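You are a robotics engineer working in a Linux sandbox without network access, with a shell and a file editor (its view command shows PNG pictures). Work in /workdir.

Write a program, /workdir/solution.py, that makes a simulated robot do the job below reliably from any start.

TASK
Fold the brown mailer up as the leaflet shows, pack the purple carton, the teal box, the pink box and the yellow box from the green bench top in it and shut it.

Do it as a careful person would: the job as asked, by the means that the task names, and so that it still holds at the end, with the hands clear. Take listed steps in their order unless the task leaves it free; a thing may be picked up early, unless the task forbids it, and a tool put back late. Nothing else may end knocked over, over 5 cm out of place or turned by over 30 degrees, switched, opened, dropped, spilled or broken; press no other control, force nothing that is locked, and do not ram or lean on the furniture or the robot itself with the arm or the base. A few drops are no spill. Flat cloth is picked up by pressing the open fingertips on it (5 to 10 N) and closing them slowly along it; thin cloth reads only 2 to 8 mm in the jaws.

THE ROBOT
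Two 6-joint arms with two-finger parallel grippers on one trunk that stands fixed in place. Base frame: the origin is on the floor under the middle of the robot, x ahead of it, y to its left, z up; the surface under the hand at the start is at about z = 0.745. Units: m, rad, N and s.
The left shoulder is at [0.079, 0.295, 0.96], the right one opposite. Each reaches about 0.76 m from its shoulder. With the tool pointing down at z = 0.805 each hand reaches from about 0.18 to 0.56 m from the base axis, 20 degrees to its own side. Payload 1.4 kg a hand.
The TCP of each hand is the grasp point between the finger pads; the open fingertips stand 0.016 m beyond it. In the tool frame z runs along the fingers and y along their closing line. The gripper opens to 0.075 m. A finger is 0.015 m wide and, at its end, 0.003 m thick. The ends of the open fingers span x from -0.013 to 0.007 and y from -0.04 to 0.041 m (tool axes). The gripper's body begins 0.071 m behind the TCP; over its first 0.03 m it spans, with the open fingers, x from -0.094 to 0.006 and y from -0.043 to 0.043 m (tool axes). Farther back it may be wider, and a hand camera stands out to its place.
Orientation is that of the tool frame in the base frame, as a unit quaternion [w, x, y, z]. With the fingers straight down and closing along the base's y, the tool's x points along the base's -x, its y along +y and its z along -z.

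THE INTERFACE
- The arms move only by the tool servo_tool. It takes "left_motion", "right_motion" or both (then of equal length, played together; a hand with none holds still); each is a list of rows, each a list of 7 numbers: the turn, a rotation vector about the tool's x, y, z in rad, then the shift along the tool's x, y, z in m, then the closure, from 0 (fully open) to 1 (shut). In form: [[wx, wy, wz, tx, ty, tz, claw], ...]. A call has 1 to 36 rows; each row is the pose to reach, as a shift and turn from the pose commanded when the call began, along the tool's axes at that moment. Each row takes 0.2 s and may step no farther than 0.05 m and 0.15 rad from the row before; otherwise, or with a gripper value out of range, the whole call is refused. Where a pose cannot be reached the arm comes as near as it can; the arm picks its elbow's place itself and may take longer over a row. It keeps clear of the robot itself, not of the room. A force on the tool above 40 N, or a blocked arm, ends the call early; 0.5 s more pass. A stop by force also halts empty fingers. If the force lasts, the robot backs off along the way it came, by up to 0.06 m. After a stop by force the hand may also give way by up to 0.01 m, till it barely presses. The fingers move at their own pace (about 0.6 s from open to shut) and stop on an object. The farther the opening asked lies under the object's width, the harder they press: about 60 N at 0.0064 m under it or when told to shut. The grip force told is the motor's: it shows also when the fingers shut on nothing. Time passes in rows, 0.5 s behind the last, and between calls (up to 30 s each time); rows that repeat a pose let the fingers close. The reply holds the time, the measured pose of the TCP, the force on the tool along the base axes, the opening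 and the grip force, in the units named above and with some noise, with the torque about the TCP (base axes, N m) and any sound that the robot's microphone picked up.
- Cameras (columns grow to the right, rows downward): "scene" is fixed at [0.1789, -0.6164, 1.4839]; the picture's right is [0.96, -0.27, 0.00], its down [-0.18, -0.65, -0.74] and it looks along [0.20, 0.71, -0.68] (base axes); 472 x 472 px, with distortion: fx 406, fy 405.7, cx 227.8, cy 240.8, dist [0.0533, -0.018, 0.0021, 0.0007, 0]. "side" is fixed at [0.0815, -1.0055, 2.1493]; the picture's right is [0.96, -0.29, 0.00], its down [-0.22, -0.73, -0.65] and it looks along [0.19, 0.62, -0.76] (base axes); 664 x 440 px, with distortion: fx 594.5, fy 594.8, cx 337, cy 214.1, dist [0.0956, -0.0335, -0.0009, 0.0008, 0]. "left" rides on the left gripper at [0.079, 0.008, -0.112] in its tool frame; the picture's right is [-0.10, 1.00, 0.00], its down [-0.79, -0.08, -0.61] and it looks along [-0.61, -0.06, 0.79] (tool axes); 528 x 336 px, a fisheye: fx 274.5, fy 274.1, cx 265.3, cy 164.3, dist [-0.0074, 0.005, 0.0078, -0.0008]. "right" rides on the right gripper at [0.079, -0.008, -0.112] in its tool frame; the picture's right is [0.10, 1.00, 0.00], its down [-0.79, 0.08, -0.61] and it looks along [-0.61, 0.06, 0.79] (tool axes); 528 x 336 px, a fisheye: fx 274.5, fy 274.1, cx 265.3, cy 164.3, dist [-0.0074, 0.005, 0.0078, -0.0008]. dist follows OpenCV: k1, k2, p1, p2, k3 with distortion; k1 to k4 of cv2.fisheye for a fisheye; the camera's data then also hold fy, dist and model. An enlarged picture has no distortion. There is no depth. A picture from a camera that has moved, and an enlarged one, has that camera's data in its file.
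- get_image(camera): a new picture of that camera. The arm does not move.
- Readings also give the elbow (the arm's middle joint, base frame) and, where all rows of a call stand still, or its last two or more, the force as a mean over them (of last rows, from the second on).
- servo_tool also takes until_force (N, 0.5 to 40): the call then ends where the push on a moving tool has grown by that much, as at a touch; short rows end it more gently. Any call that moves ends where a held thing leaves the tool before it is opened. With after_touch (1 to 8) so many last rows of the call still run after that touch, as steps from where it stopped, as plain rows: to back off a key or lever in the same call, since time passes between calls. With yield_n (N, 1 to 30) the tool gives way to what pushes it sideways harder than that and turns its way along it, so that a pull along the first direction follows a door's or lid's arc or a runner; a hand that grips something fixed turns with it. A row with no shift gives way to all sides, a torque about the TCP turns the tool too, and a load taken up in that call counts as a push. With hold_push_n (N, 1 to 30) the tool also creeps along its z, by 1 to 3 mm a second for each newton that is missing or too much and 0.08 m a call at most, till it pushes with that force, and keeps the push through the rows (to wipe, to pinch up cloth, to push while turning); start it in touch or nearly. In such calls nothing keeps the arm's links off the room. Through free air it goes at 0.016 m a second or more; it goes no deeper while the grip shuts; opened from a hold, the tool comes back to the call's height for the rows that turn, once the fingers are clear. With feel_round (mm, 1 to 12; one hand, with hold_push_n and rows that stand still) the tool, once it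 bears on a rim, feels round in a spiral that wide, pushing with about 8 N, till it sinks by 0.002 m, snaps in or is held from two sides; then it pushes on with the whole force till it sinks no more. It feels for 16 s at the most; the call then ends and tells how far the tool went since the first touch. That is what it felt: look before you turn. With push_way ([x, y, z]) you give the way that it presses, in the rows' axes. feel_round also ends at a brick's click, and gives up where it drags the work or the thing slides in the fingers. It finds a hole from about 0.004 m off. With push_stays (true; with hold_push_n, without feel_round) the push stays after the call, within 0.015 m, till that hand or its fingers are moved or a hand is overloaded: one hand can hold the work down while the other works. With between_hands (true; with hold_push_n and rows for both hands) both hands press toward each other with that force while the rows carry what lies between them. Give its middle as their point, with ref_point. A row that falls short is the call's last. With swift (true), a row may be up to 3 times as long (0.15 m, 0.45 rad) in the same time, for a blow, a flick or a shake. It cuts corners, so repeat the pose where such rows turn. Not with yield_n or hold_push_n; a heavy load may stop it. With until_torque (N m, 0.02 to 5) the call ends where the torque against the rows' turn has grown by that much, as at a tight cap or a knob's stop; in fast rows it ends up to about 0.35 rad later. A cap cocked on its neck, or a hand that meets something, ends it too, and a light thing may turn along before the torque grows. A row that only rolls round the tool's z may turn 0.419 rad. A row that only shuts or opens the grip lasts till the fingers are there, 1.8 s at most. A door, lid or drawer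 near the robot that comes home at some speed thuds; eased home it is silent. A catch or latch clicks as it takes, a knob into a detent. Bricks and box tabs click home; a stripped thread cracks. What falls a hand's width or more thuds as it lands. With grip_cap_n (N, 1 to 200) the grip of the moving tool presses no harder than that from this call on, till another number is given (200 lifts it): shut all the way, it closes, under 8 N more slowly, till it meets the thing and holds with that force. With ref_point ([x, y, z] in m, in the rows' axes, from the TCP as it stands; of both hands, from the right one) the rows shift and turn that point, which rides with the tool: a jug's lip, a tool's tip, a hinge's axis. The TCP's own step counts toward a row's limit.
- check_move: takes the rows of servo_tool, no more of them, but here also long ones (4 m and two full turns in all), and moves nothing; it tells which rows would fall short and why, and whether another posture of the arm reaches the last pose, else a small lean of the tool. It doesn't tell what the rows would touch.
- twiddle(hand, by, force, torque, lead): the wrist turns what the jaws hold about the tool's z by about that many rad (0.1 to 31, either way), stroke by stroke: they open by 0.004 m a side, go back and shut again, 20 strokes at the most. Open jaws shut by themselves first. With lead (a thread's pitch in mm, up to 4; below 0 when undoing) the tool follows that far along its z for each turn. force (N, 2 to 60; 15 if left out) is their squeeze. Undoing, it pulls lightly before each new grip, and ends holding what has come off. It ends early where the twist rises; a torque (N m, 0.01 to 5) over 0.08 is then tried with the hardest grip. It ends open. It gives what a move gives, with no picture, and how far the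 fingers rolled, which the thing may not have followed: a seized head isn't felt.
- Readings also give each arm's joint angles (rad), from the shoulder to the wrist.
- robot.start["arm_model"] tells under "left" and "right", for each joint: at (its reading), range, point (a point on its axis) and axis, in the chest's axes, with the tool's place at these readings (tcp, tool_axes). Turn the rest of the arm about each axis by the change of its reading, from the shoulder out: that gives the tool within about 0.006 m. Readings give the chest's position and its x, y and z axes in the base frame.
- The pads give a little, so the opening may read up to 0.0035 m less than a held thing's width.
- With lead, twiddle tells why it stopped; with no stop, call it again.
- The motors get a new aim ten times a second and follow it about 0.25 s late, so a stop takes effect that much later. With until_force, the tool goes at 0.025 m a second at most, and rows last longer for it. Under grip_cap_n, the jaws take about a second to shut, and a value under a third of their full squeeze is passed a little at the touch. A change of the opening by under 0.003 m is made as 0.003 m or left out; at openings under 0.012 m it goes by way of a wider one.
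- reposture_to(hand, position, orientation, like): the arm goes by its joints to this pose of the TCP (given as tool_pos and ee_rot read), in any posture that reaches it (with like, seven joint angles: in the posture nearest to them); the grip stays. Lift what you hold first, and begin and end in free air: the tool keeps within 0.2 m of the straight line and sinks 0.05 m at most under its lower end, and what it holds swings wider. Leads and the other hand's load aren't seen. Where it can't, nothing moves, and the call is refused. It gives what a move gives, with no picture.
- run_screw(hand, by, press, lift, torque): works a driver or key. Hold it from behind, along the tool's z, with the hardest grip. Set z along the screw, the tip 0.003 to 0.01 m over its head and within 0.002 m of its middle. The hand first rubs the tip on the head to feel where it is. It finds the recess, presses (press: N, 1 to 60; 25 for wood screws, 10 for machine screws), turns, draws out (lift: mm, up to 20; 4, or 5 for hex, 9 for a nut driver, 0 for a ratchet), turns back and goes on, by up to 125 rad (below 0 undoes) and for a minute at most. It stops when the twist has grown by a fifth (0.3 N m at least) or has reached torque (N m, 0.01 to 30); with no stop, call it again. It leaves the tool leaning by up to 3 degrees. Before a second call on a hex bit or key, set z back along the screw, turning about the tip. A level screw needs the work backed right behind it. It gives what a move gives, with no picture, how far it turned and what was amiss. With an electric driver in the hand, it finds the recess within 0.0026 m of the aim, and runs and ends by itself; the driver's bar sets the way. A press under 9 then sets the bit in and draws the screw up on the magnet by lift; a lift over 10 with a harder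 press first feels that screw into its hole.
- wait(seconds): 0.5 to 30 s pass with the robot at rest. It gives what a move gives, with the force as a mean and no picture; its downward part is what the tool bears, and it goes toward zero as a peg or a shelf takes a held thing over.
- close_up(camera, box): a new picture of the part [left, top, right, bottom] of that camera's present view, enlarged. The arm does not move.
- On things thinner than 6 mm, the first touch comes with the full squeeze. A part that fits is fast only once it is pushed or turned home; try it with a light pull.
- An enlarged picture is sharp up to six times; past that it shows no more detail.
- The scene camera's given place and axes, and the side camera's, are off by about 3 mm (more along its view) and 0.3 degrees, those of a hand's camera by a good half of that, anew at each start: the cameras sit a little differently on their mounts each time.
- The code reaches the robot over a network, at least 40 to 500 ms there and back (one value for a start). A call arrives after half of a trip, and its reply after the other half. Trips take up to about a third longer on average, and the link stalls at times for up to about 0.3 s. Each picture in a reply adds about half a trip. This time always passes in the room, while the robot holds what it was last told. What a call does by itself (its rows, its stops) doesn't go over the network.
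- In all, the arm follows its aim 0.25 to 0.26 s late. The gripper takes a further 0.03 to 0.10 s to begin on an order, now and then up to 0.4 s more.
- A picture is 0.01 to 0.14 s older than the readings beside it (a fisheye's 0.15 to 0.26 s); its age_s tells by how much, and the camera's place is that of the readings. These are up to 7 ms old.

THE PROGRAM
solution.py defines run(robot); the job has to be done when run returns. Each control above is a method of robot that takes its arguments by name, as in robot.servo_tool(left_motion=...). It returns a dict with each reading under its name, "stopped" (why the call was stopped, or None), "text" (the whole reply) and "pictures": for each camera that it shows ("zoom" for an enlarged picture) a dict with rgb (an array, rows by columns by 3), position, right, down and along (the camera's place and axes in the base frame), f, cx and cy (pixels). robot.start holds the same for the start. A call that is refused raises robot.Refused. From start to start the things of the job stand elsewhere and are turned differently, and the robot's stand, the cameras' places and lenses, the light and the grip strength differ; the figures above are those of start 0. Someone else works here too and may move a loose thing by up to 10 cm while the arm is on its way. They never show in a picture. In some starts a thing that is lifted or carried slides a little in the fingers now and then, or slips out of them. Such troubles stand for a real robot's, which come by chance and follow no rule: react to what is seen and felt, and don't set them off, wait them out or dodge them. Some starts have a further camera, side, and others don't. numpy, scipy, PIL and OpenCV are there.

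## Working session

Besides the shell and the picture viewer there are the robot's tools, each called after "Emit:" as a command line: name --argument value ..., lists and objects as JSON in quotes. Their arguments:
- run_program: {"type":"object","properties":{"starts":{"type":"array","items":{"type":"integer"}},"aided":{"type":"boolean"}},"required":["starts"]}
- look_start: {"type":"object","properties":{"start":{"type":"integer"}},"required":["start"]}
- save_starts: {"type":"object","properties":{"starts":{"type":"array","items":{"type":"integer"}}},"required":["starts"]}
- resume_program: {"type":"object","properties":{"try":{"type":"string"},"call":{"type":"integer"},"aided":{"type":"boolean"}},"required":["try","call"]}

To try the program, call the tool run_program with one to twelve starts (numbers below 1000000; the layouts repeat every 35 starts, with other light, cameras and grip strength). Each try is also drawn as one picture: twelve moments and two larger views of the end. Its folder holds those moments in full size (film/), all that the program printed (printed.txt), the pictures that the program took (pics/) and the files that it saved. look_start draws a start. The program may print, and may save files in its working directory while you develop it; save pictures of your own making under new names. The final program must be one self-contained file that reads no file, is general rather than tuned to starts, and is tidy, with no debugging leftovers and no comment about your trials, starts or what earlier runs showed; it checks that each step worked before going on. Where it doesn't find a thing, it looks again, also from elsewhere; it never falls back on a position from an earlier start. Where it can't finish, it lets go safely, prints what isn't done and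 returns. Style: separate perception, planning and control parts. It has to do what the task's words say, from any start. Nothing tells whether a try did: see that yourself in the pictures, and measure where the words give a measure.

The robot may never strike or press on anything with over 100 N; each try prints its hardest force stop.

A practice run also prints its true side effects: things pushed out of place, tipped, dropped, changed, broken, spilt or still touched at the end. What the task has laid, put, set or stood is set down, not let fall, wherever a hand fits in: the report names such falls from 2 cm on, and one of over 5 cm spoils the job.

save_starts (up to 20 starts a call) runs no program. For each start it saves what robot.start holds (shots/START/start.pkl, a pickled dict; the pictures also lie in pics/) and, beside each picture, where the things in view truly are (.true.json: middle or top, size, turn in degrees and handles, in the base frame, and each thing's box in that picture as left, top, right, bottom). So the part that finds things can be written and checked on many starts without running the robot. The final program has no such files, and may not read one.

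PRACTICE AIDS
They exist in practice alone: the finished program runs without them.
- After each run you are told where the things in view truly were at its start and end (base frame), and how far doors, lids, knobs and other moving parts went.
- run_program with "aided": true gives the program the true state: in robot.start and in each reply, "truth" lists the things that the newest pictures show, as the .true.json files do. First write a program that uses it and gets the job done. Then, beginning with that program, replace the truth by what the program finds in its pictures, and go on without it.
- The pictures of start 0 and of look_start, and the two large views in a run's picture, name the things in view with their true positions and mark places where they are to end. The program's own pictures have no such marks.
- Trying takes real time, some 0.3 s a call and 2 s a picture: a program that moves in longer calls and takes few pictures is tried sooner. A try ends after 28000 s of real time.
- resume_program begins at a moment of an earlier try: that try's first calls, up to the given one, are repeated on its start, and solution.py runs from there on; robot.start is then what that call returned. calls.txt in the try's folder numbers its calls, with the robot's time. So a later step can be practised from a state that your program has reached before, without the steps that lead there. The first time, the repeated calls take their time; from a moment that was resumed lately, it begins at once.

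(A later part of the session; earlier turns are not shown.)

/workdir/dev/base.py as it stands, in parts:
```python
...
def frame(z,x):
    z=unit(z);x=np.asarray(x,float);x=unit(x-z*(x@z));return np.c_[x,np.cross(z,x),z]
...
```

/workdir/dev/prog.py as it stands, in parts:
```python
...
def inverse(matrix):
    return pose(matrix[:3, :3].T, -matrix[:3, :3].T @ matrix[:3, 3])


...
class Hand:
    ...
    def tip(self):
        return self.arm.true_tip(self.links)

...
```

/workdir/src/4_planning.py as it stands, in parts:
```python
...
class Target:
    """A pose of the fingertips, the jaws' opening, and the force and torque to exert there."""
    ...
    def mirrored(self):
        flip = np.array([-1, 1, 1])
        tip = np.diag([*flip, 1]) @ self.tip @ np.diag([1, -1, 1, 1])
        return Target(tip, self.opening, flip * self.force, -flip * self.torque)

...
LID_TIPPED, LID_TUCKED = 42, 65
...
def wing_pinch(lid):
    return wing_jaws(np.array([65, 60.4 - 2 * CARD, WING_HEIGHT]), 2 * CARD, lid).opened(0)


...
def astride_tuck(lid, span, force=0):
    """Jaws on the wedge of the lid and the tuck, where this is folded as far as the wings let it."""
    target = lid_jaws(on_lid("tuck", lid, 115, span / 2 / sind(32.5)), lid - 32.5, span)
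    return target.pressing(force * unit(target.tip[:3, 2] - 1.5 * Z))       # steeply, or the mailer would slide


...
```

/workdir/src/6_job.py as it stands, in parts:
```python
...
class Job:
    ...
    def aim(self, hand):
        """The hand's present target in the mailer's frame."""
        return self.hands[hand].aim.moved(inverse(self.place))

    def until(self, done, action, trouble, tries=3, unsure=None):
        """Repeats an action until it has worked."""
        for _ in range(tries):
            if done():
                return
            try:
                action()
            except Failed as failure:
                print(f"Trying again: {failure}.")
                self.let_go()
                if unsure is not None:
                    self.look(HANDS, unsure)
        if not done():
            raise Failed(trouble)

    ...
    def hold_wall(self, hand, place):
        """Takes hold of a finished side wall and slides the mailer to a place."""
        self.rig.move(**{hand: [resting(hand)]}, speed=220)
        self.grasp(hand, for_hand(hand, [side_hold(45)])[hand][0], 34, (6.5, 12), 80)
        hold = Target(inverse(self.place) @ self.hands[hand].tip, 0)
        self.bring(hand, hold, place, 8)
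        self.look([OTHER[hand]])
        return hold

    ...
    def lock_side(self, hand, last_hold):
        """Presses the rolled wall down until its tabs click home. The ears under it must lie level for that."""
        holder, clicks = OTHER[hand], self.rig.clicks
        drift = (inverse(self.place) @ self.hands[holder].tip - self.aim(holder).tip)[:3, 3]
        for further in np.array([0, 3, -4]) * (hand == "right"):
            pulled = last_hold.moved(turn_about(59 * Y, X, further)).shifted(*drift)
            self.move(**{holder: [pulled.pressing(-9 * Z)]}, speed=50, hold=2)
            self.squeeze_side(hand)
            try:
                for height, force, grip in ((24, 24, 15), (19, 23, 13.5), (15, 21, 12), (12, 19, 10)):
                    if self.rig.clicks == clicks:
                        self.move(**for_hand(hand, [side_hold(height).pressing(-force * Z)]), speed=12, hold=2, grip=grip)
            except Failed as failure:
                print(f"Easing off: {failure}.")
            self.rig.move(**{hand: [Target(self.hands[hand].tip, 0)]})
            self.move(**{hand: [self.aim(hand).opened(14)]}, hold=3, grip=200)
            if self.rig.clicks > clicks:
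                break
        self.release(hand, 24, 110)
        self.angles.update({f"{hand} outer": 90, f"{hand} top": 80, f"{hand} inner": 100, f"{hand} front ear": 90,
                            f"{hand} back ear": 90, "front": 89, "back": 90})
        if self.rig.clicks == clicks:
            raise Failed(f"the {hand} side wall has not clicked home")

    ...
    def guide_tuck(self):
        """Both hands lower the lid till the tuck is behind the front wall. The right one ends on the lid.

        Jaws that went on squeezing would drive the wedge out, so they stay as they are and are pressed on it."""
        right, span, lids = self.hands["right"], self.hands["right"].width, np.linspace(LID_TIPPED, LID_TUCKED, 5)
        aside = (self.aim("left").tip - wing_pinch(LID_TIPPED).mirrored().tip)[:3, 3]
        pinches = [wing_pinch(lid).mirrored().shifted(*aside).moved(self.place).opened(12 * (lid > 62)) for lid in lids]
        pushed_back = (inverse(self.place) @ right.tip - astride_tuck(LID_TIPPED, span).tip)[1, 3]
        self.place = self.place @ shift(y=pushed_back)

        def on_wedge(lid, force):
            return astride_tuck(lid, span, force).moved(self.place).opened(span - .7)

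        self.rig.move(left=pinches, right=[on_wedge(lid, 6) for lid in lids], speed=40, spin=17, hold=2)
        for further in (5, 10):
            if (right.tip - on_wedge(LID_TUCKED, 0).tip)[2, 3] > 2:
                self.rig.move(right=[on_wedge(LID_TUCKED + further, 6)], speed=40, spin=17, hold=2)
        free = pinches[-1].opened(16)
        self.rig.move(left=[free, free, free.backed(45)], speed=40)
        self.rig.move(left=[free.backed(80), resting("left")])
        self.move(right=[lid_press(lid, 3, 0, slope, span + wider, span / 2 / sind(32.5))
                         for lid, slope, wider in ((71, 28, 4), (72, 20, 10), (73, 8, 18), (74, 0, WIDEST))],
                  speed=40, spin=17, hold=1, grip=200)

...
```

```bash
cd /workdir && python3 - <<'E'
import sys; sys.path.insert(0,'tools'); from ed import *
sub(6,'''        aside = (self.aim("left").tip - wing_pinch(LID_TIPPED).mirrored().tip)[:3, 3]
''','''        aside = (self.tip("left") - wing_pinch(LID_TIPPED).mirrored().tip)[:3, 3]
''')
sub(6,"(inverse(self.place) @ right.tip - astride_tuck(LID_TIPPED, span).tip)[1, 3]",'(self.tip("right") - astride_tuck(LID_TIPPED, span).tip)[1, 3]')
sub(6,'''    def until(self, done,''','''    def tip(self, hand):
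        """Where the hand's fingertips are, in the mailer's frame."""
        return inverse(self.place) @ self.hands[hand].tip

    def until(self, done,''')
sub(6,"hold = Target(inverse(self.place) @ self.hands[hand].tip, 0)","hold = Target(self.tip(hand), 0)")
sub(6,"drift = (inverse(self.place) @ self.hands[holder].tip - self.aim(holder).tip)[:3, 3]","drift = (self.tip(holder) - self.aim(holder).tip)[:3, 3]")
E
sed -n '/def park(/,/def hold_back_ear/p' src/6_job.py; sed -n '/^def front_hold/,/^def handle/p' src/4_planning.py; for s in 1 24 9 20 0 25 19 14 3 7 21 8; do echo -n "$s "; grep -A1 -E "turn_back_wall l\([^)]*\)e\([^)]*\) \| " runs/076_start$s/log.txt | head -2 | cut -d' ' -f4- | tr '\n' ' '; echo; done
```

```text
    def park(self, box, reserved=()):
        """Takes a box to the bench's left end, by way of the middle if need be."""
        relay = [on_bench(RELAY[0] + dx, RELAY[1], yaw) for dx in (0, 40) for yaw in range(-180, 180, 15)]
        for _ in range(6):
            hand = "left" if box.place[1, 3] > RELAY[1] - 50 else "right"
            if self.hands[OTHER[hand]].aim.tip[2, 3] < 920:
                self.rig.move(**{OTHER[hand]: [resting(OTHER[hand])]}, speed=220)
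            try:
                if hand == "left" and self.transfer(hand, box, parking_places(
                        self.hands[hand].arm, box, self.bench, [*self.others(box), *reserved])):
                    return
                if not self.transfer(hand, box, relay):
                    self.draw_nearer(hand, box)
            except Failed as failure:
                print(f"Trying again: {failure}.")
                self.let_go()
        raise Failed(f"the {box.name} could not be moved")

    def clear_bench(self):
        def distance(box):
            return length(box.place[:2, 3] - self.hands["left" if box.place[1, 3] > 0 else "right"].arm.shoulder[:2])

        # The carton is packed with the hand more upright than the rest, so the nearest place is kept for it.
        carton = Box("purple carton", BOX_SIZES["purple carton"])
        places = parking_places(self.hands["left"].arm, carton, self.bench, [])
        carton.place, reserved = places[0] if places else None, [carton] * bool(places)
        for box in sorted(self.boxes.values(), key=lambda box: (box.place[1, 3] < 0, distance(box))):
            reserved = [] if box.name == carton.name else reserved
            self.park(box, reserved)
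        self.rig.move(**{hand: [resting(hand)] for hand in HANDS}, speed=220)

    # ---- The front and back walls ----------------------------------------------------

    def slide_blank(self):
        goal = self.bench.for_front

        def there():
            distance, angle = apart(self.place, goal)
            return distance < 12 and angle < 6

        def stroke():
            end = next_slide(self.place, goal, self.bench)
            paths = {name: sliding(hand.arm, self.place, end, self.bench) for name, hand in self.hands.items()}
            self.rig.move(**{hand: [path[0].shifted(z=80), path[0].shifted(z=22)] for hand, path in paths.items()})
            self.rig.move(**{hand: [path[0].shifted(z=7), path[0].relaxed(), path[0].relaxed().pressing(-3 * Z), path[0]]
                             for hand, path in paths.items()}, speed=40, hold=1)
            self.rig.move(**paths, speed=60)
            self.rig.move(**{hand: [path[-1].shifted(z=1).pressing(-2 * Z), path[-1].shifted(z=15), path[-1].shifted(z=70)]
                             for hand, path in paths.items()}, speed=100)
            self.place = between(self.place, end, .8)
            self.look(HANDS)

        self.until(there, stroke, "the blank would not slide into place", 14, {})

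    def raise_front_wall(self):
        unsure, pushed = {"front": (-2, 110)}, []

        def attempt():
            if self.angles["front"] < (18 if pushed else 8):
                pushed.clear()
                self.slide_blank()
                self.lift_front_edge()
            else:
                pushed.append(True)
                self.push_front_wall()
            self.look(HANDS, unsure)

        self.look(HANDS)
        self.until(lambda: self.angles["front"] > 62, attempt, "the front wall does not stand", 9, unsure)

    def lift_front_edge(self):
        """Pinches the front wall between its crease and its edge, and tips it up."""
        self.rig.move(right=[resting("right")], speed=220)
        self.move(left=[spanning_front(0, WIDEST, height=height) for height in (70, 20, 14)])
        self.move(left=[spanning_front(0, WIDEST, height=6)], speed=50, hold=1)
        self.move(left=[spanning_front(0, WIDEST, height=5)], from_reading=True, hold=1)
        self.move(left=[spanning_front(0, WIDEST, *forces) for forces in ((0, 0), (2, 0), (4, 2), (11, 7), (11, 7), (16, 2))],
                  speed=20, hold=1)
        self.move(left=[spanning_front(0, FRONT_DEPTH + 3, 16, 2).opened(FRONT_DEPTH - 6)], hold=6, grip=12)
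        span = self.hands["left"].width
        self.move(left=[spanning_front(angle, span, 18, -min(4, angle / 6)).opened(span - 6)
                        for angle in np.linspace(7, 33, 4)], spin=41, hold=1)
        self.move(left=[spanning_front(angle, span, 18).opened(span - 6) for angle in (33, 26, 20)], spin=9)
        self.move(left=[spanning_front(20, span + 1, 16).opened(WIDEST), spanning_front(20, WIDEST, 2),
                        spanning_front(20, WIDEST, height=10), spanning_front(13, WIDEST, height=25),
                        spanning_front(0, WIDEST, height=70)], spin=23, speed=80, grip=200)
        self.angles["front"] = 12

    def push_front_wall(self):
        """The left hand holds the base down while the right pushes the wall well past upright."""
        start = min(self.angles["front"], 60)

        def target_at(angle, extra):
            force = np.interp(angle, (30, 55, 75, 143), (3.5, 3.5, 5.5, 6.5)) + extra
            return front_push(angle, force * np.clip((angle - start) / (10 + .8 * start), 0, 1))

        def holder(push):
            return HOLDING_DOWN.pressing(-.7 * push.force * (1, 1, 0) - 14 * Z)

        ready = front_push(start, 0).shifted(y=-19, z=3)
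        self.move(left=[HOLDING_DOWN.shifted(z=90), HOLDING_DOWN.shifted(z=24)], right=[resting("right").moved(inverse(self.place))])
        self.move(left=[HOLDING_DOWN.shifted(z=7), HOLDING_DOWN, HOLDING_DOWN.pressing(-3 * Z), holder(ready)], speed=40, hold=1)
        self.move(right=[ready.shifted(z=85), ready.shifted(z=22)])
        self.move(right=[ready], speed=50, hold=1)
        self.rig.settle("right")
        self.move(right=[front_push(start, 0).shifted(y=-3)], speed=50)
        extra = self.push_over("right", target_at, [start, *[a for a in (40, 65, 85, 105, 125, 143) if a > start + 10]], holder)
        self.rig.wait(12)
        path = [front_push(angle, max(0, (6.5 + extra) * (angle - 88) / 55)) for angle in (135, 125, 115, 105, 95, 85, 75)]
        self.move(right=path, left=[holder(target) for target in path], speed=40, hold=1)
        self.move(right=[path[-1].backed(70), resting("right").moved(inverse(self.place))])
        self.move(left=[HOLDING_DOWN.pressing(-2 * Z), HOLDING_DOWN.shifted(z=15), HOLDING_DOWN.shifted(z=110)], speed=120)
        self.angles["front"] = 82

    def raise_back_wall(self):
        unsure = {"front": (45, 110), "back": (-3, 100)}

        def attempt():
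            self.turn_back_wall()
            self.look(HANDS, unsure)

        self.until(lambda: self.angles["back"] > 52, attempt, "the back wall does not stand", 3, unsure)

    def turn_back_wall(self):
        """The right hand props the blank up, and the left takes the back wall and turns it over."""
        start, front = self.bench.for_back, self.angles["front"]
        self.rig.move(left=[resting("left")])
        self.grasp("right", front_hold(front), 40, (1, 5), 55)
        self.rig.move(start, right=[front_hold(front).shifted(z=3)], speed=80)
        self.rig.move(propped(start, 24), right=[front_hold(front - 5.5)], speed=100, spin=29, hold=1)
        try:
            self.rig.move(propped(start, 24), left=[back_hold(0, 20, -185, 95).opened(60), back_hold(0).opened(60)], hold=1)
            self.shut("left", (1, 8))
        except Failed:
            self.release("left", 60)
            self.rig.move(start, right=[front_hold(front)], speed=100, spin=29)
            self.place = start
            raise
        self.release("right", 40, 35)
        self.rig.move(left=[back_turn(start, angle) for angle in np.linspace(0, 138, 19)[1:]], speed=80, spin=29, hold=1)
        self.rig.wait(15)
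        self.place = on_bench(420, start[1, 3], -88)
        self.move(left=[back_hold(angle).pressing(-(1 + (angle - 85) / 27) * Z) for angle in (125, 110, 95, 85)],
                  spin=23, hold=1)
        self.release("left", 30, 60)
        self.angles["back"] = 68

    # ---- The ears and side walls -----------------------------------------------------

    def fold_ears(self):
        for hand in HANDS:
            ears = [f"{hand} front ear", f"{hand} back ear"]
            unsure = {"front": (45, 110), "back": (40, 100), **dict.fromkeys(ears, (-20, 130))}

            def attempt():
                self.hold_front_wall(OTHER[hand], self.bench.for_ears)
                self.look([hand], {"back": (40, 100)})
                for wall, ear in zip(("front", "back"), ears):
                    if self.angles[ear] < 60:
                        self.fold_ear(hand, wall)
                self.rig.move(**{hand: [resting(hand)]})
                self.release(OTHER[hand])
                self.look(HANDS, unsure)

            self.until(lambda: min(self.angles[ear] for ear in ears) >= 60, attempt, f"a {hand} ear stands out", 4, unsure)

    def hold_front_wall(self, hand, place):
        [[taken], [upright]] = [for_hand(hand, [handle(angle)])[hand] for angle in (self.angles["front"], 90)]
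        self.rig.move(**{hand: [resting(hand)]}, speed=220)
        self.grasp(hand, taken, 40, (1, 5), 85)
        self.bring(hand, upright, place, 14)
        self.angles["front"] = 90
        return upright

    def fold_ear(self, hand, wall):
        ear, wall_angle, top = f"{hand} {wall} ear", self.angles[wall], 148
        start = max(0, self.angles[ear])
        ready, leaving = ear_push(wall, wall_angle, start, 0, 14), ear_push(wall, wall_angle, 55, 0)
        self.move(**for_hand(hand, [ready.shifted(70, -15, 55), ready.shifted(50, 0, 10), ready]), hold=1)
        self.move(**for_hand(hand, [ear_push(wall, wall_angle, angle) for angle in np.linspace(start, top, 15)]), speed=60)
        self.rig.wait(12 if wall == "back" else 2)
        self.move(**for_hand(hand, [ear_push(wall, wall_angle, angle, max(0, (angle - 80) / (top - 80)))
                                    for angle in np.linspace(top, 55, 7)[1:]]), speed=50)
        self.move(**for_hand(hand, [leaving.shifted(50, 0, 10), leaving.shifted(70, -15, 55)]))
        self.angles[ear] = 82

    def roll_sides(self):
        for hand in ("right", "left"):
            outer, top, inner = (f"{hand} {panel}" for panel in ("outer", "top", "inner"))
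            unsure, clicks = {outer: (-3, 95), "front": (45, 100), "back": (40, 100)}, self.rig.clicks
            unrolled = {**unsure, top: (-3, 90), inner: (-3, 125)}

            def attempt():
                standing = self.angles[outer] > 80
                if hand == "left":
                    hold = last_hold = self.hold_wall("right", self.bench.for_left_side)
                else:
                    if self.angles[outer] < 15 and self.angles[top] < 20:
                        self.crease_right_side()
                    hold, last_hold = self.hold_back_ear(max(74, self.angles["back"] * standing))
                if standing:
                    self.grasp(hand, for_hand(hand, [side_hold(45)])[hand][0], 44, (6.5, 24), 80)
                else:
                    self.roll_side(hand, hold, last_hold)
                self.lock_side(hand, last_hold)
                self.release(OTHER[hand])
                self.look(HANDS, unsure)

            self.until(lambda: self.rig.clicks > clicks and self.angles[outer] > 80, attempt,
                       f"the {hand} side wall is not locked", 4, unrolled)

    def crease_right_side(self):
        """Bends the right side up, so that a finger gets under it while the mailer lies flat."""
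        hold = self.hold_front_wall("left", self.bench.for_right_side)
        self.look(["right"], {"back": (40, 100)})
        self.get_under("right", hold)
        self.move(right=[side_raise(outer) for outer in (30, 45, 60, 70, 70, 55, 40, 20)], speed=80)
        self.move(right=[side_approach(275, 30), side_approach(275, 90)])
        self.release("left")
        self.angles.update({"right outer": 35, "right top": 1, "right inner": 1})
        self.look(HANDS, {"right outer": (-3, 60), "back": (40, 100)})
        if self.angles["right outer"] < 15:
            raise Failed("the right side has not come up")

    def hold_back_ear(self, back):
def front_hold(angle):
    return pinching("front", {"front": angle}, 45, -105, (0, 1), -1)


def propped(place, angle):
    """The blank tilted up on its right and far corners, so that a hand gets under its left."""
    return place @ turn_about((240, 53, 0), (-94, 162, 0), angle)


def back_hold(angle, slant=29, x=-118, y=108):
    return pinching("back", {"back": angle}, x, y, (cosd(slant), -sind(slant)), -1)


def back_turn(start, angle):
    """In the base frame: the back wall is turned up while the blank comes down and swings round."""
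    x, y, yaw = bench_place(start)
    x, yaw, tilt = lookup(angle, [(0, x, yaw, 24), (30, x, -60, 12), (60, 410, -75, 0), (100, 420, -88, 0)])
    moment = 30 + 2 * angle
    target = back_hold(angle).moved(propped(on_bench(x, y, yaw), tilt))
    down = moment / 118 + np.interp(angle, (70, 130), (0, 2))
    return Target(target.tip, 0, -down * Z, .6 * moment * on_bench(x, y, yaw)[:3, 0])


# ---- The ears and side walls (planned on the right side) -----------------------------

SIDE_GRIP, SIDE_LEAN = -14, 25      # so far to the front and so leaning, the hand's body misses the lid


def handle(angle):
1 l(-256 145 185)e(0 -0 -2) |  r(45 -67 47)e(-1 1 -3) |  
24 l(-262 125 185)e(-0 0 -1) |  r(45 -67 47)e(-1 -0 -5) |  
9 l(-276 164 185)e(-1 -0 -3) |  r(45 -66 47)e(0 -4 -4) |  
20 l(-259 133 185)e(-1 -0 -2) |  r(45 -67 47)e(-1 -1 -2) |  
0 l(-257 136 185)e(2 -1 -2) |  r(45 -67 47)e(-4 -0 -3) |  
25 l(-239 161 185)e(-3 -1 0) |  r(45 -68 47)e(1 -6 -3) |  
19 l(-284 143 185)e(-0 -2 -2) |  r(45 -67 47)e(-2 -4 -2) |  
14 l(-261 154 185)e(-1 -2 -3) |  r(45 -67 47)e(-1 -4 -4) |  
3 l(-260 125 185)e(-0 -1 -3) |  r(45 -66 47)e(-2 -1 -3) |  
7 l(-260 130 185)e(1 -2 -2) |  r(45 -65 47)e(-7 -3 -5) |  
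21 l(-282 162 185)e(1 0 -0) |  r(45 -66 47)e(0 -2 -3) |  
8 l(-257 129 185)e(-0 -2 -3) |  r(45 -67 47)e(-1 -3 -4) |  
```

```bash
cd /workdir; ls; wc -l src/*.py; cat tools/build.sh; ls runs | tail -5
```

```text
__pycache__
dev
keep
pics
runs
scr
shots
solution.py
src
start0
tools
v
   135 src/1_geometry.py
   256 src/2_models.py
   302 src/3_perception.py
   435 src/4_planning.py
   232 src/5_control.py
   791 src/6_job.py
   150 src/hook.py
  2301 total
cd /workdir; cat src/[1-6]_*.py > dev/prog.py
if [ "$1" = final ]; then cp dev/prog.py solution.py; else (cat dev/prog.py; echo; echo "HOOK=dict($1)"; cat src/hook.py) > solution.py; fi
076_start9
077_start20
078_start20
079_start20
080_start20
```

```bash
cd /workdir; cat src/6_job.py
```

```text
# ======================================================================================
# The job
# ======================================================================================

class Job:
    """The steps of the job. Each looks whether it has worked, and tries again if not."""

    def __init__(self, robot):
        self.rig = Rig(robot)
        self.hands = self.rig.hands
        self.eyes = Eyes(self.rig)
        self.boxes = {name: Box(name, size) for name, size in BOX_SIZES.items()}
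        self.place, self.bench, self.carrier = None, None, None
        self.angles = dict.fromkeys(PANELS, 0.0)

    def steps(self):
        return [("find the mailer and the boxes", self.survey),
                ("clear the boxes out of the way", self.clear_bench),
                ("raise the front wall", self.raise_front_wall),
                ("raise the back wall", self.raise_back_wall),
                ("fold the ears in", self.fold_ears),
                ("roll the side walls in", self.roll_sides),
                ("pack the boxes", self.pack),
                ("fold the lid's flaps and shut it", self.shut_lid)]

    # ---- Shared means ----------------------------------------------------------------

    def move(self, **arguments):
        """Moves in the mailer's frame."""
        self.rig.move(self.place, **arguments)

    def aim(self, hand):
        """The hand's present target in the mailer's frame."""
        return self.hands[hand].aim.moved(inverse(self.place))

    def tip(self, hand):
        """Where the hand's fingertips are, in the mailer's frame."""
        return inverse(self.place) @ self.hands[hand].tip

    def until(self, done, action, trouble, tries=3, unsure=None):
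        """Repeats an action until it has worked."""
        for _ in range(tries):
            if done():
                return
            try:
                action()
            except Failed as failure:
                print(f"Trying again: {failure}.")
                self.let_go()
                if unsure is not None:
                    self.look(HANDS, unsure)
        if not done():
            raise Failed(trouble)

    def let_go(self):
        """Sets down what is carried, opens both hands and takes them away."""
        if self.carrier:
            hand, height = self.carrier
            self.carrier, aim = None, self.hands[hand].aim
            self.rig.move(**{hand: [aim.shifted(z=height - aim.tip[2, 3])]}, speed=50)
        self.rig.move(**{name: [hand.aim.relaxed()] for name, hand in self.hands.items()}, grip=200)
        for name, hand in self.hands.items():
            free = hand.aim.opened(min(WIDEST, max(hand.width + 12, 28)))
            if hand.aim.tip[2, 3] < 920:
                self.rig.move(**{name: [free, free, free.backed(60)]})
            self.rig.move(**{name: [resting(name)]})

    def look(self, hands, unsure=None):
        """Measures the mailer's place, and the angles in `unsure`, with free hands and fixed cameras."""
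        unsure = unsure or {}
        away = {hand: [watching(hand)] for hand in hands if apart(self.hands[hand].aim.tip, watching(hand).tip)[0] > 1}
        if away:
            self.rig.move(**away, speed=220, hold=1)
        cameras, fits = [*hands, *self.eyes.fixed], []
        for wide in (False, True):
            place = self.place
            if wide:
                yaws = bench_place(place)[2] + np.arange(-60, 61, 10)
                place = search_mailer([self.eyes.whole(camera) for camera in cameras], self.angles, yaws)
            views = [self.eyes.close(camera, carried(place, folded(OUTLINES, self.angles))) for camera in cameras]
            place, angles, misfit = fit_mailer(views, place, self.angles, unsure)
            fits.append((misfit + .02 * wide, place, angles))
            if misfit < .06:
                break
        misfit, place, angles = min(fits, key=lambda fit: fit[0])
        if misfit > .15:
            raise Failed("the mailer does not look as it should")
        self.place, self.angles = place, angles

    def grasp(self, hand, target, opening, widths, lead=70):
        """Comes in along the fingers, shuts them and checks what they hold."""
        wide = target.opened(opening)
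        self.move(**{hand: [wide.backed(lead), wide.backed(25), wide]}, hold=1)
        self.rig.settle(hand)
        if apart(self.hands[hand].tip, self.hands[hand].aim.tip)[0] > 12:
            raise Failed(f"the {hand} hand has met something")
        self.shut(hand, widths)

    def shut(self, hand, widths):
        self.rig.move(**{hand: [self.hands[hand].aim.opened(0)]}, hold=3, grip=200)
        if not widths[0] < self.hands[hand].width < widths[1]:
            raise Failed(f"the {hand} hand has missed its hold")

    def release(self, hand, opening=30, lead=70):
        slack = self.hands[hand].aim.relaxed()
        free = slack.opened(opening)
        self.rig.move(**{hand: [slack, free, free, free.backed(lead), resting(hand).opened(opening)]})

    def bring(self, hand, hold, place, weight):
        """Slides the mailer, held so, to a place and presses it on the bench there."""
        self.rig.move(place, **{hand: [hold.shifted(z=2)]}, speed=80)
        self.place = place
        self.move(**{hand: [hold, hold.pressing(-weight * Z)]}, hold=1)

    def push_over(self, hand, target_at, stages, holder):
        """Pushes a panel over in stages, fitting the force to how far the fingers trail."""
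        extra, ends = 0, [*stages, stages[-1], stages[-1]]
        for start, end in zip(ends, ends[1:]):
            path = [target_at(angle, extra) for angle in np.linspace(start, end, int((end - start) / 8) + 2)[1:]]
            self.move(**{hand: path, OTHER[hand]: [holder(target) for target in path]}, speed=50, hold=1)
            way = self.place[:3, :3] @ unit(target_at(end, 5).force)
            lag = (self.hands[hand].aim.tip - self.hands[hand].tip)[:3, 3] @ way
            if end == stages[-1] and lag < 2:
                break
            extra = np.clip(extra + .9 * lag / self.hands[hand].softness(way), -3, 5)
        return extra

    # ---- Finding things --------------------------------------------------------------

    def survey(self):
        for _ in range(3):
            if self.calibrate():
                break
        else:
            raise Failed("the flat mailer was not found")
        views = []
        for postures in zip(*[surveying(hand) for hand in HANDS]):
            self.rig.move(**{hand: [posture] for hand, posture in zip(HANDS, postures)}, speed=220, hold=1)
            views += [self.eyes.whole(hand) for hand in HANDS]
        self.bench = measure_bench(views)
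        self.calibrate_fixed_cameras()
        for box in self.boxes.values():
            if not self.locate(box, views):
                self.find(box)

    def calibrate(self):
        """Finds the blank, and from views of it the errors of both arms' readings."""
        self.rig.move(**{hand: surveying(hand)[:1] for hand in HANDS}, hold=1)
        views = [self.eyes.whole(camera) for camera in (*HANDS, *self.eyes.fixed)]
        blank = search_mailer(views, {}, np.arange(-180, 180, 10))
        blank = fit_mailer(views, blank, {}, {})[0]
        sightings = {hand: [] for hand in HANDS}
        for postures in zip(*[[watching(hand), *calibrating(hand, blank), watching(hand)] for hand in HANDS]):
            self.rig.move(**{hand: [posture] for hand, posture in zip(HANDS, postures)}, speed=200, hold=1)
            for name, hand in self.hands.items():
                view = self.eyes.whole(name)
                camera = fit_camera(view, blank, aim_camera(view, blank) if len(sightings[name]) < 3 else view.place, 1)
                if camera is not None:
                    seen = camera @ inverse(view.place) @ hand.tip @ hand.arm.mount(hand.arm.errors)
                    sightings[name].append((hand.joints, hand.lag, seen))
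                    hand.arm.calibrate(sightings[name])
        self.place, good = blank, True
        for name, hand in self.hands.items():
            kept = sightings[name]
            if len(kept) >= 7:
                misses = hand.arm.calibrate(kept)
                kept = list(itertools.compress(kept, misses < max(2.5, 2.5 * np.median(misses))))
            if len(kept) < 7 or hand.arm.calibrate(kept).max() > 6:
                hand.arm.errors, good = 0 * hand.arm.errors, False
        return good

    def calibrate_fixed_cameras(self):
        """Corrects the fixed cameras against the blank, and gives up those that see too little of it."""
        cameras, self.eyes.fixed = self.eyes.fixed, {}
        self.look(HANDS)
        self.rig.move(**{hand: surveying(hand)[-1:] for hand in HANDS}, speed=220)
        self.eyes.fixed = cameras
        for camera in list(cameras):
            view = self.eyes.close(camera, carried(self.place, BORDER))
            place = fit_camera(view, self.place, aim_camera(view, self.place), .3)
            if place is None:
                del cameras[camera]
            else:
                cameras[camera] = place @ inverse(view.place) @ cameras[camera]

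    def ground_at(self, point):
        """The height of what lies on the bench at a point: the blank or nothing."""
        local = carried(inverse(self.place), point)
        flat = ["base"] if self.angles["back"] > 30 else PANELS
        return CARD if any(depth_in(PANELS[name][1], local) > 0 for name in flat) else 0

    def locate(self, box, views, near=None):
        point = search_box(views, box, near)
        place = None if point is None else fit_box(views, box, point, self.ground_at(point))
        if place is not None:
            box.place = place
        return place is not None

    def find(self, box):
        """Looks for a box all over the bench, from ever lower."""
        for drop in (0, 50):
            for postures in zip(*[[watching(hand), *surveying(hand)] for hand in HANDS]):
                self.rig.move(**{hand: [posture.shifted(z=-drop * (self.angles["back"] < 30))]
                                 for hand, posture in zip(HANDS, postures)}, speed=220, hold=1)
                if self.locate(box, [self.eyes.whole(camera) for camera in (*HANDS, *self.eyes.fixed)]):
                    return self.rig.move(**{hand: [resting(hand)] for hand in HANDS}, speed=220)
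        raise Failed(f"the {box.name} was not found")

    # ---- Moving the boxes ------------------------------------------------------------

    def others(self, box):
        return [other for other in self.boxes.values() if other is not box and not other.packed]

    def travel(self, hand, target):
        """Goes to a target above the boxes, whatever way the wrist has to turn."""
        here = self.hands[hand].aim
        here = here.shifted(z=max(0, 830 - here.tip[2, 3])).opened(target.opening)
        midway = Target(self.hands[hand].arm.halfway(here.tip, target.tip))
        self.rig.move(**{hand: [here, midway.shifted(z=max(0, 880 - midway.tip[2, 3])), target]}, speed=200, spin=50, hold=1)

    def draw_nearer(self, hand, box):
        start, end = dragging(self.hands[hand].arm, box)
        self.travel(hand, start.shifted(z=45))
        self.rig.move(**{hand: [start.shifted(z=8), start, start.pressing(-6 * Z)]}, speed=50, hold=1)
        self.rig.move(**{hand: [end.pressing(-6 * Z), end.relaxed(), end.shifted(z=70)]}, speed=60)
        box.place = shift(*.8 * (end.tip - start.tip)[:3, 3]) @ box.place
        self.travel(hand, surveying(hand)[1])
        if not self.locate(box, [self.eyes.whole(hand)], box.place[:2, 3]):
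            self.find(box)

    def hover(self, hand, box, grasp):
        """Looks at a box from over its grasp. Tells whether it still lies where it was."""
        target, was = Target(box.place @ grasp, WIDEST).backed(HOVER), box.place
        self.travel(hand, target)
        if not self.locate(box, [self.eyes.whole(hand)], was[:2, 3]):
            self.find(box)
            return False
        turn = wrapped(bench_place(box.place)[2] - bench_place(was)[2], 180)
        box.place = pose(was[:3, :3] @ rotation(Z * np.radians(turn)), box.place[:3, 3])
        return length((box.place - was)[:3, 3]) < 15 and abs(turn) < 12

    def pick(self, hand, box, grasp, squared, width):
        """Grips a box. Returns the tip's pose in the box's frame."""
        target = Target(box.place @ grasp, WIDEST)
        self.rig.move(**{hand: [target.backed(30), target]}, speed=90, hold=1)
        self.rig.settle(hand)
        self.rig.move(**{hand: [target.opened(0)]}, hold=6, grip=25)
        if not width - 5 < self.hands[hand].width < width + 2.5:
            self.rig.move(**{hand: [target, target, target.backed(HOVER)]}, grip=200)
            raise Slipped(f"the {box.name} is not in the jaws")
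        miss = (inverse(target.tip) @ self.hands[hand].tip)[:3, 3]
        self.carrier = hand, target.tip[2, 3]
        return squared @ shift(miss[0], 0, miss[2])

    def touch_down(self, hand, target):
        """Lowers what is carried until it stands. Returns how much higher than planned that is."""
        self.rig.move(**{hand: [target.shifted(z=3), target.shifted(z=-1).pressing(-2 * Z)]}, speed=40, hold=1,
                      carrying=True)
        if (self.hands[hand].tip - target.tip)[2, 3] > 3:
            self.rig.move(**{hand: [target.shifted(z=-2).pressing(-5 * Z)]}, hold=1, carrying=True)
        return (self.hands[hand].tip - target.tip)[2, 3]

    def leave_box(self, hand, room):
        aim, self.carrier = self.hands[hand].aim, None
        free = aim.shifted(z=(self.hands[hand].tip - aim.tip)[2, 3]).opened(min(WIDEST, self.hands[hand].width + room))
        self.rig.move(**{hand: [free, free, free, free.backed(30), free.backed(HOVER)]}, speed=110, grip=200)

    def transfer(self, hand, box, places):
        """Takes a box to one of the places. Tells whether it has."""
        for _ in range(4):
            plan = plan_transfer(self.hands[hand].arm, box, self.bench, self.others(box), places)
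            if plan is None:
                return False
            grasp, squared, width, place = plan
            if self.hover(hand, box, grasp):
                held = Target(self.pick(hand, box, grasp, squared, width))
                place = on_bench(*bench_place(place), self.ground_at(place[:3, 3]))
                height, start = carrying_height(box, place, self.others(box)), self.hands[hand].aim
                try:
                    self.rig.move(**{hand: [start.shifted(z=height), held.moved(place).shifted(z=height)]},
                                  speed=130, carrying=True)
                    self.touch_down(hand, held.moved(place))
                    self.leave_box(hand, 30)
                except Failed as failure:
                    self.carrier = None if isinstance(failure, Slipped) else self.carrier
                    place = self.hands[hand].tip @ inverse(held.tip)
                    raise
                finally:
                    box.place = on_bench(*bench_place(place), self.ground_at(place[:3, 3]))
< truncated lines 290-521 >
...      leaning_back, upright = [ear_hold(angle, 95).mirrored() for angle in (back, 89)]
        self.bring("left", leaning_back, self.bench.for_right_side, 4)
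        self.angles.update({"back": back, "left back ear": 92})
        self.look(["right"], {"back": (55, 100)})
        return leaning_back, upright

    def hold_wall(self, hand, place):
        """Takes hold of a finished side wall and slides the mailer to a place."""
        self.rig.move(**{hand: [resting(hand)]}, speed=220)
        self.grasp(hand, for_hand(hand, [side_hold(45)])[hand][0], 34, (6.5, 12), 80)
        hold = Target(self.tip(hand), 0)
        self.bring(hand, hold, place, 8)
        self.look([OTHER[hand]])
        return hold

    def get_under(self, hand, hold):
        """Puts the fingers under a side; if that lies flat, the holding hand tips the mailer for it."""
        far_edge = -240 if hand == "right" else 99
        tilt = np.sign(far_edge) * np.degrees(56 / (242 + abs(far_edge))) * (self.angles[f"{hand} outer"] < 15)
        self.move(**{OTHER[hand]: [hold, hold.moved(turn_about(far_edge * X, Y, tilt))]},
                  **for_hand(hand, [side_approach(275, 90), side_approach(275, 14)]))
        self.move(**for_hand(hand, [side_approach(215, 14)]), speed=80, hold=1)
        self.move(**{OTHER[hand]: [hold, hold.pressing(-9 * Z)]}, **for_hand(hand, [side_raise(18)]), speed=50, hold=1)

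    def roll_side(self, hand, hold, last_hold):
        """Raises a side and rolls it over the ears. It may be half rolled from an earlier attempt."""
        outer, curl = self.angles[f"{hand} outer"], self.angles[f"{hand} top"] + self.angles[f"{hand} inner"]
        if curl < 40:
            self.get_under(hand, hold)
            curl, room, path = 60, 20, [*(side_raise(angle) for angle in (30, 45, 60, 75, 90)), side_roll(90, 60)]
        else:
            ready = side_right(outer, 0, 14)
            self.move(**for_hand(hand, [ready.backed(70), ready]), speed=100, hold=1)
            path = [side_right(angle, force) for angle, force in np.linspace((outer, 0), (90, 2.5), 6)]
            path += [side_right(90, 2, 1, *jaws) for jaws in np.linspace((60, WIDEST), (22, 52), 6)[1:]]
            curl, room = 90, 0
        path, shares = for_hand(hand, path)[hand], np.clip(np.linspace(-.3, .9, len(path)), 0, .45)
        holds = [hold.toward(last_hold, share).pressing(-9 * Z - push.force * X) for share, push in zip(shares, path)]
        self.move(**{hand: path, OTHER[hand]: holds}, speed=60, hold=2)
        self.move(**for_hand(hand, [side_roll(90, angle, room) for angle in np.linspace(curl, 165, 9)[1:]]),
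                  **{OTHER[hand]: [*holds[-1:] * 3, hold.toward(last_hold, .45).pressing(-9 * Z)]}, speed=60, hold=1)

    def lock_side(self, hand, last_hold):
        """Presses the rolled wall down until its tabs click home. The ears under it must lie level for that."""
        holder, clicks = OTHER[hand], self.rig.clicks
        drift = (self.tip(holder) - self.aim(holder).tip)[:3, 3]
        for further in np.array([0, 3, -4]) * (hand == "right"):
            pulled = last_hold.moved(turn_about(59 * Y, X, further)).shifted(*drift)
            self.move(**{holder: [pulled.pressing(-9 * Z)]}, speed=50, hold=2)
            self.squeeze_side(hand)
            try:
                for height, force, grip in ((24, 24, 15), (19, 23, 13.5), (15, 21, 12), (12, 19, 10)):
                    if self.rig.clicks == clicks:
                        self.move(**for_hand(hand, [side_hold(height).pressing(-force * Z)]), speed=12, hold=2, grip=grip)
            except Failed as failure:
                print(f"Easing off: {failure}.")
            self.rig.move(**{hand: [Target(self.hands[hand].tip, 0)]})
            self.move(**{hand: [self.aim(hand).opened(14)]}, hold=3, grip=200)
            if self.rig.clicks > clicks:
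                break
        self.release(hand, 24, 110)
        self.angles.update({f"{hand} outer": 90, f"{hand} top": 80, f"{hand} inner": 100, f"{hand} front ear": 90,
                            f"{hand} back ear": 90, "front": 89, "back": 90})
        if self.rig.clicks == clicks:
            raise Failed(f"the {hand} side wall has not clicked home")

    def squeeze_side(self, hand):
        """Shuts the jaws on the rolled wall, lower down if its tabs stick on the floor."""
        for height in (24, 18, 13):
            self.move(**for_hand(hand, [side_hold(height).opened(max(self.hands[hand].width, 16))]), speed=50, hold=1)
            self.move(**for_hand(hand, [side_hold(height)]), hold=3, grip=200)
            if 6.5 < self.hands[hand].width < 12:
                return
            if not 6.5 < self.hands[hand].width < 24:
                break
        raise Failed(f"the {hand} side wall is not between the fingers")

    # ---- Packing ---------------------------------------------------------------------

    def pack(self):
        distance, angle = apart(self.place, self.bench.for_packing)
        if distance > 20 or angle > 10:
            self.hold_wall("right", self.bench.for_packing)
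            self.release("right")
        for name in PACKING:
            box = self.boxes[name]
            self.until(lambda: box.packed, lambda: self.pack_box(box), f"the {name} is not in the mailer", 6)
        self.rig.move(left=[resting("left")], speed=220)

    def pack_box(self, box):
        arm, others = self.hands["left"].arm, self.others(box)
        choices = [(arm.margins([box.place @ grasp])[0], index) for index, grasp in enumerate(packing_grasps(box))
                   if can_take(arm, [box.place], grasp, self.bench, others, .06)[0]]
        if not choices:
            return self.park(box)
        if max(choices)[1]:
            box.place = box.place @ turn_about(np.zeros(3), Z, 180)
        grasp = packing_grasps(box)[0]
        if not self.hover("left", box, grasp):
            return None
        goal = Target(packed_pose(box) @ self.pick("left", box, grasp, grasp, box.size[1]))
        try:
            self.lower_in(box, goal)
        except Slipped:
            self.carrier = None
            print(f"The {box.name} has slipped.")
        self.move(left=[over(goal, 105).opened(WIDEST)], hold=1)
        point = search_box([self.eyes.whole("left")], box, self.place[:2, 3], 40)
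        box.packed = point is not None and (np.abs(carried(inverse(self.place), point)[:2]) < (85, 55)).all()
        if box.packed and box.name in NUDGES:
            self.nudge(*nudging(box))
        self.move(left=[beside(goal).shifted(x=-35, z=25)], speed=200)
        return None if box.packed else self.find(box)

    def lower_in(self, box, goal):
        """Carries a box to the mailer, looks where that is now, and sets the box down in it."""
        start, waiting = self.hands["left"].aim, beside(goal).moved(self.place)
        low = carrying_height(box, waiting.tip, self.others(box))
        self.rig.move(left=[start.shifted(z=low), waiting.shifted(z=low + 5 + (start.tip - waiting.tip)[2, 3])],
                      speed=130, hold=1, carrying=True)
        self.look(["right"])
        self.move(right=[resting("right").moved(inverse(self.place))], speed=220)
        self.move(left=[beside(goal), over(goal, 80)], speed=130, hold=1, carrying=True)
        for aside in ((0, 0), (5 * np.sign(PACKING[box.name][0]), -5), (0, -9)):
            place = goal.shifted(*aside)
            self.move(left=[over(place, 30)], speed=70, hold=1, carrying=True)
            self.rig.settle("left")
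            if self.touch_down("left", place.moved(self.place)) < 8:
                break
        self.leave_box("left", 9)

    def nudge(self, start, end):
        self.move(left=[over(start, 90), over(start, 25)], hold=1)
        self.rig.settle("left")
        self.move(left=[start], speed=50, hold=1)
        on_top = (self.hands["left"].tip - self.hands["left"].aim.tip)[2, 3] > 5        # then they drag the box
        self.move(left=[end.pressing((2 if on_top else .4) * unit((end.tip - start.tip)[:3, 3]))], speed=30, hold=2)
        self.move(left=[end.shifted(z=12) if on_top else end.toward(start, .4)], speed=50)
        self.move(left=[over(self.aim("left"), 90)])

    # ---- The lid ---------------------------------------------------------------------

    def shut_lid(self):
        unsure = {"lid": (-20, 95), "tuck": (-20, 150)}

        def attempt():
            if self.angles["lid"] < 62:
                self.fold_wings()
                self.put_tuck_in()
            else:
                self.move(right=[lid_press(90, 0, gap) for gap in (150, 55)])
            self.press_lid()
            self.look(HANDS, unsure)

        self.look(HANDS, unsure)
        self.until(lambda: self.angles["lid"] > 86, attempt, "the lid is not shut", 4, unsure)

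    def fold_wings(self):
        """Folds both wings in. The left hand ends pinching its wing against the lid, and holds that tipped."""
        lid = self.angles["lid"] * (self.angles["lid"] > 16)
        if lid == 0:
            self.hold_wall("left", self.bench.for_lid)
            self.pinch_wings(["right"], lid)
            self.release("left")
            self.move(right=[self.aim("right").pressing(-5 * Z)], hold=1)
            self.look(["left"], {"lid": (-12, 12)})
            self.pinch_wings(["left"], lid)
        else:
            self.pinch_wings(HANDS, lid)
            self.place = self.bench.for_lid
            self.move(left=[wing_pinch(lid).mirrored()], right=[wing_pinch(lid)], speed=40, spin=17, hold=2)
        unfolding = [wing_push(angle, lid, max(0, (angle - 97) / 53)) for angle in range(165, 70, -15)]
        self.move(left=[self.aim("left").pressing(-3 * Z)], right=[self.aim("right").relaxed()])
        self.move(right=unfolding, speed=50)
        self.move(right=[unfolding[-1].backed(70)])
        tipping = [wing_pinch(angle).mirrored().pressing(-2.5 * Z) for angle in np.linspace(lid, LID_TIPPED, 7)]
        self.rig.move(right=[watching("right")], speed=220)
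        self.move(left=tipping[1:], speed=50, spin=17, hold=1)
        self.angles["lid"] = LID_TIPPED

    def pinch_wings(self, hands, lid):
        """Folds a wing flat against the lid and pinches both. Two hands that do so steady each other."""
        def each(targets):
            return {hand: for_hand(hand, targets)[hand] for hand in hands}

        start = 60 * (min(self.angles[f"{hand} wing"] for hand in hands) > 80)
        ready = wing_push(start, lid, 0, 28).opened(0)
        self.rig.move(**{hand: [resting(hand).opened(0)] for hand in hands}, speed=220)
        self.move(**each([ready.backed(45), ready]))
        self.move(**each([wing_push(angle, lid) for angle in range(start, 151, 15)]), speed=60, hold=1)
        self.move(**each([wing_pinch(lid)]), hold=3, grip=200)
        for hand in hands:
            if not 3.2 < self.hands[hand].width < 8:
                raise Failed(f"the {hand} wing is not folded")
            self.angles[f"{hand} wing"] = 104

    def put_tuck_in(self):
        for _ in range(3):
            self.look(["right"], {"lid": (LID_TIPPED - 10, LID_TIPPED + 10), "tuck": (-20, 120)})
            if self.fold_tuck():
                return self.guide_tuck()
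            print("Trying again: the tuck is not folded.")
            free = self.aim("right").relaxed().opened(WIDEST)
            self.move(right=[free, free, free.shifted(z=90), free.shifted(170, 0, 90)], grip=200)
        raise Failed("the tuck does not fold")

    def fold_tuck(self):
        """Folds the tuck and squeezes it toward the lid. Tells whether the two make a wedge in the jaws."""
        right, pinch, start = self.hands["right"], self.aim("left"), np.clip(self.angles["tuck"], 0, 70)

        def target_at(angle, extra):
            return tuck_push(angle, np.interp(angle - start, (0, 15, 105), (0, 2.8, 4.2)) + extra)

        def holder(push):
            moment = push.torque + np.cross((push.tip - pinch.tip)[:3, 3], push.force)
            return Target(pinch.tip, 0, pinch.force - .7 * push.force * (1, 1, 0), -.8 * moment * X)

        ready = tuck_push(start, 0, 16)
        self.move(right=[ready.shifted(170, 0, 15), ready])
        self.move(right=[tuck_push(start, 0, 4)], speed=50)
        self.push_over("right", target_at, [start, *[angle for angle in (40, 75, 105) if angle > start + 10]], holder)
        if apart(right.tip, right.aim.tip)[0] > 22:
            return False
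        self.move(right=[astride_tuck(LID_TIPPED, 48, 5).opened(28)], left=[pinch], hold=7, grip=14)
        self.angles["tuck"] = 55
        return 32 < right.width < 58

    def guide_tuck(self):
        """Both hands lower the lid till the tuck is behind the front wall. The right one ends on the lid.

        Jaws that went on squeezing would drive the wedge out, so they stay as they are and are pressed on it."""
        right, span, lids = self.hands["right"], self.hands["right"].width, np.linspace(LID_TIPPED, LID_TUCKED, 5)
        aside = (self.tip("left") - wing_pinch(LID_TIPPED).mirrored().tip)[:3, 3]
        pinches = [wing_pinch(lid).mirrored().shifted(*aside).moved(self.place).opened(12 * (lid > 62)) for lid in lids]
        pushed_back = (self.tip("right") - astride_tuck(LID_TIPPED, span).tip)[1, 3]
        self.place = self.place @ shift(y=pushed_back)

        def on_wedge(lid, force):
            return astride_tuck(lid, span, force).moved(self.place).opened(span - .7)

        self.rig.move(left=pinches, right=[on_wedge(lid, 6) for lid in lids], speed=40, spin=17, hold=2)
        for further in (5, 10):
            if (right.tip - on_wedge(LID_TUCKED, 0).tip)[2, 3] > 2:
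                self.rig.move(right=[on_wedge(LID_TUCKED + further, 6)], speed=40, spin=17, hold=2)
        free = pinches[-1].opened(16)
        self.rig.move(left=[free, free, free.backed(45)], speed=40)
        self.rig.move(left=[free.backed(80), resting("left")])
        self.move(right=[lid_press(lid, 3, 0, slope, span + wider, span / 2 / sind(32.5))
                         for lid, slope, wider in ((71, 28, 4), (72, 20, 10), (73, 8, 18), (74, 0, WIDEST))],
                  speed=40, spin=17, hold=1, grip=200)

    def press_lid(self):
        self.move(right=[lid_press(lid, force) for lid, force in ((80, 3), (90, 5), (90, 14))], speed=40, spin=17, hold=2)
        self.move(right=[lid_press(90, 0, gap) for gap in (0, 15, 120)])
        self.angles.update({"lid": 90, "tuck": 90})


def run(robot):
    job = Job(robot)
    steps = job.steps()
    for index, (_, step) in enumerate(steps):
        try:
            step()
        except (Failed, robot.Refused) as failure:
            print(f"Stopped: {failure}. Not done: {'; '.join(name for name, _ in steps[index:])}.")
            try:
                job.let_go()
            except (Failed, robot.Refused) as further:
                print(f"The hands could not be taken clear: {further}.")
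            return
    print("The mailer is folded, packed and shut.")
```

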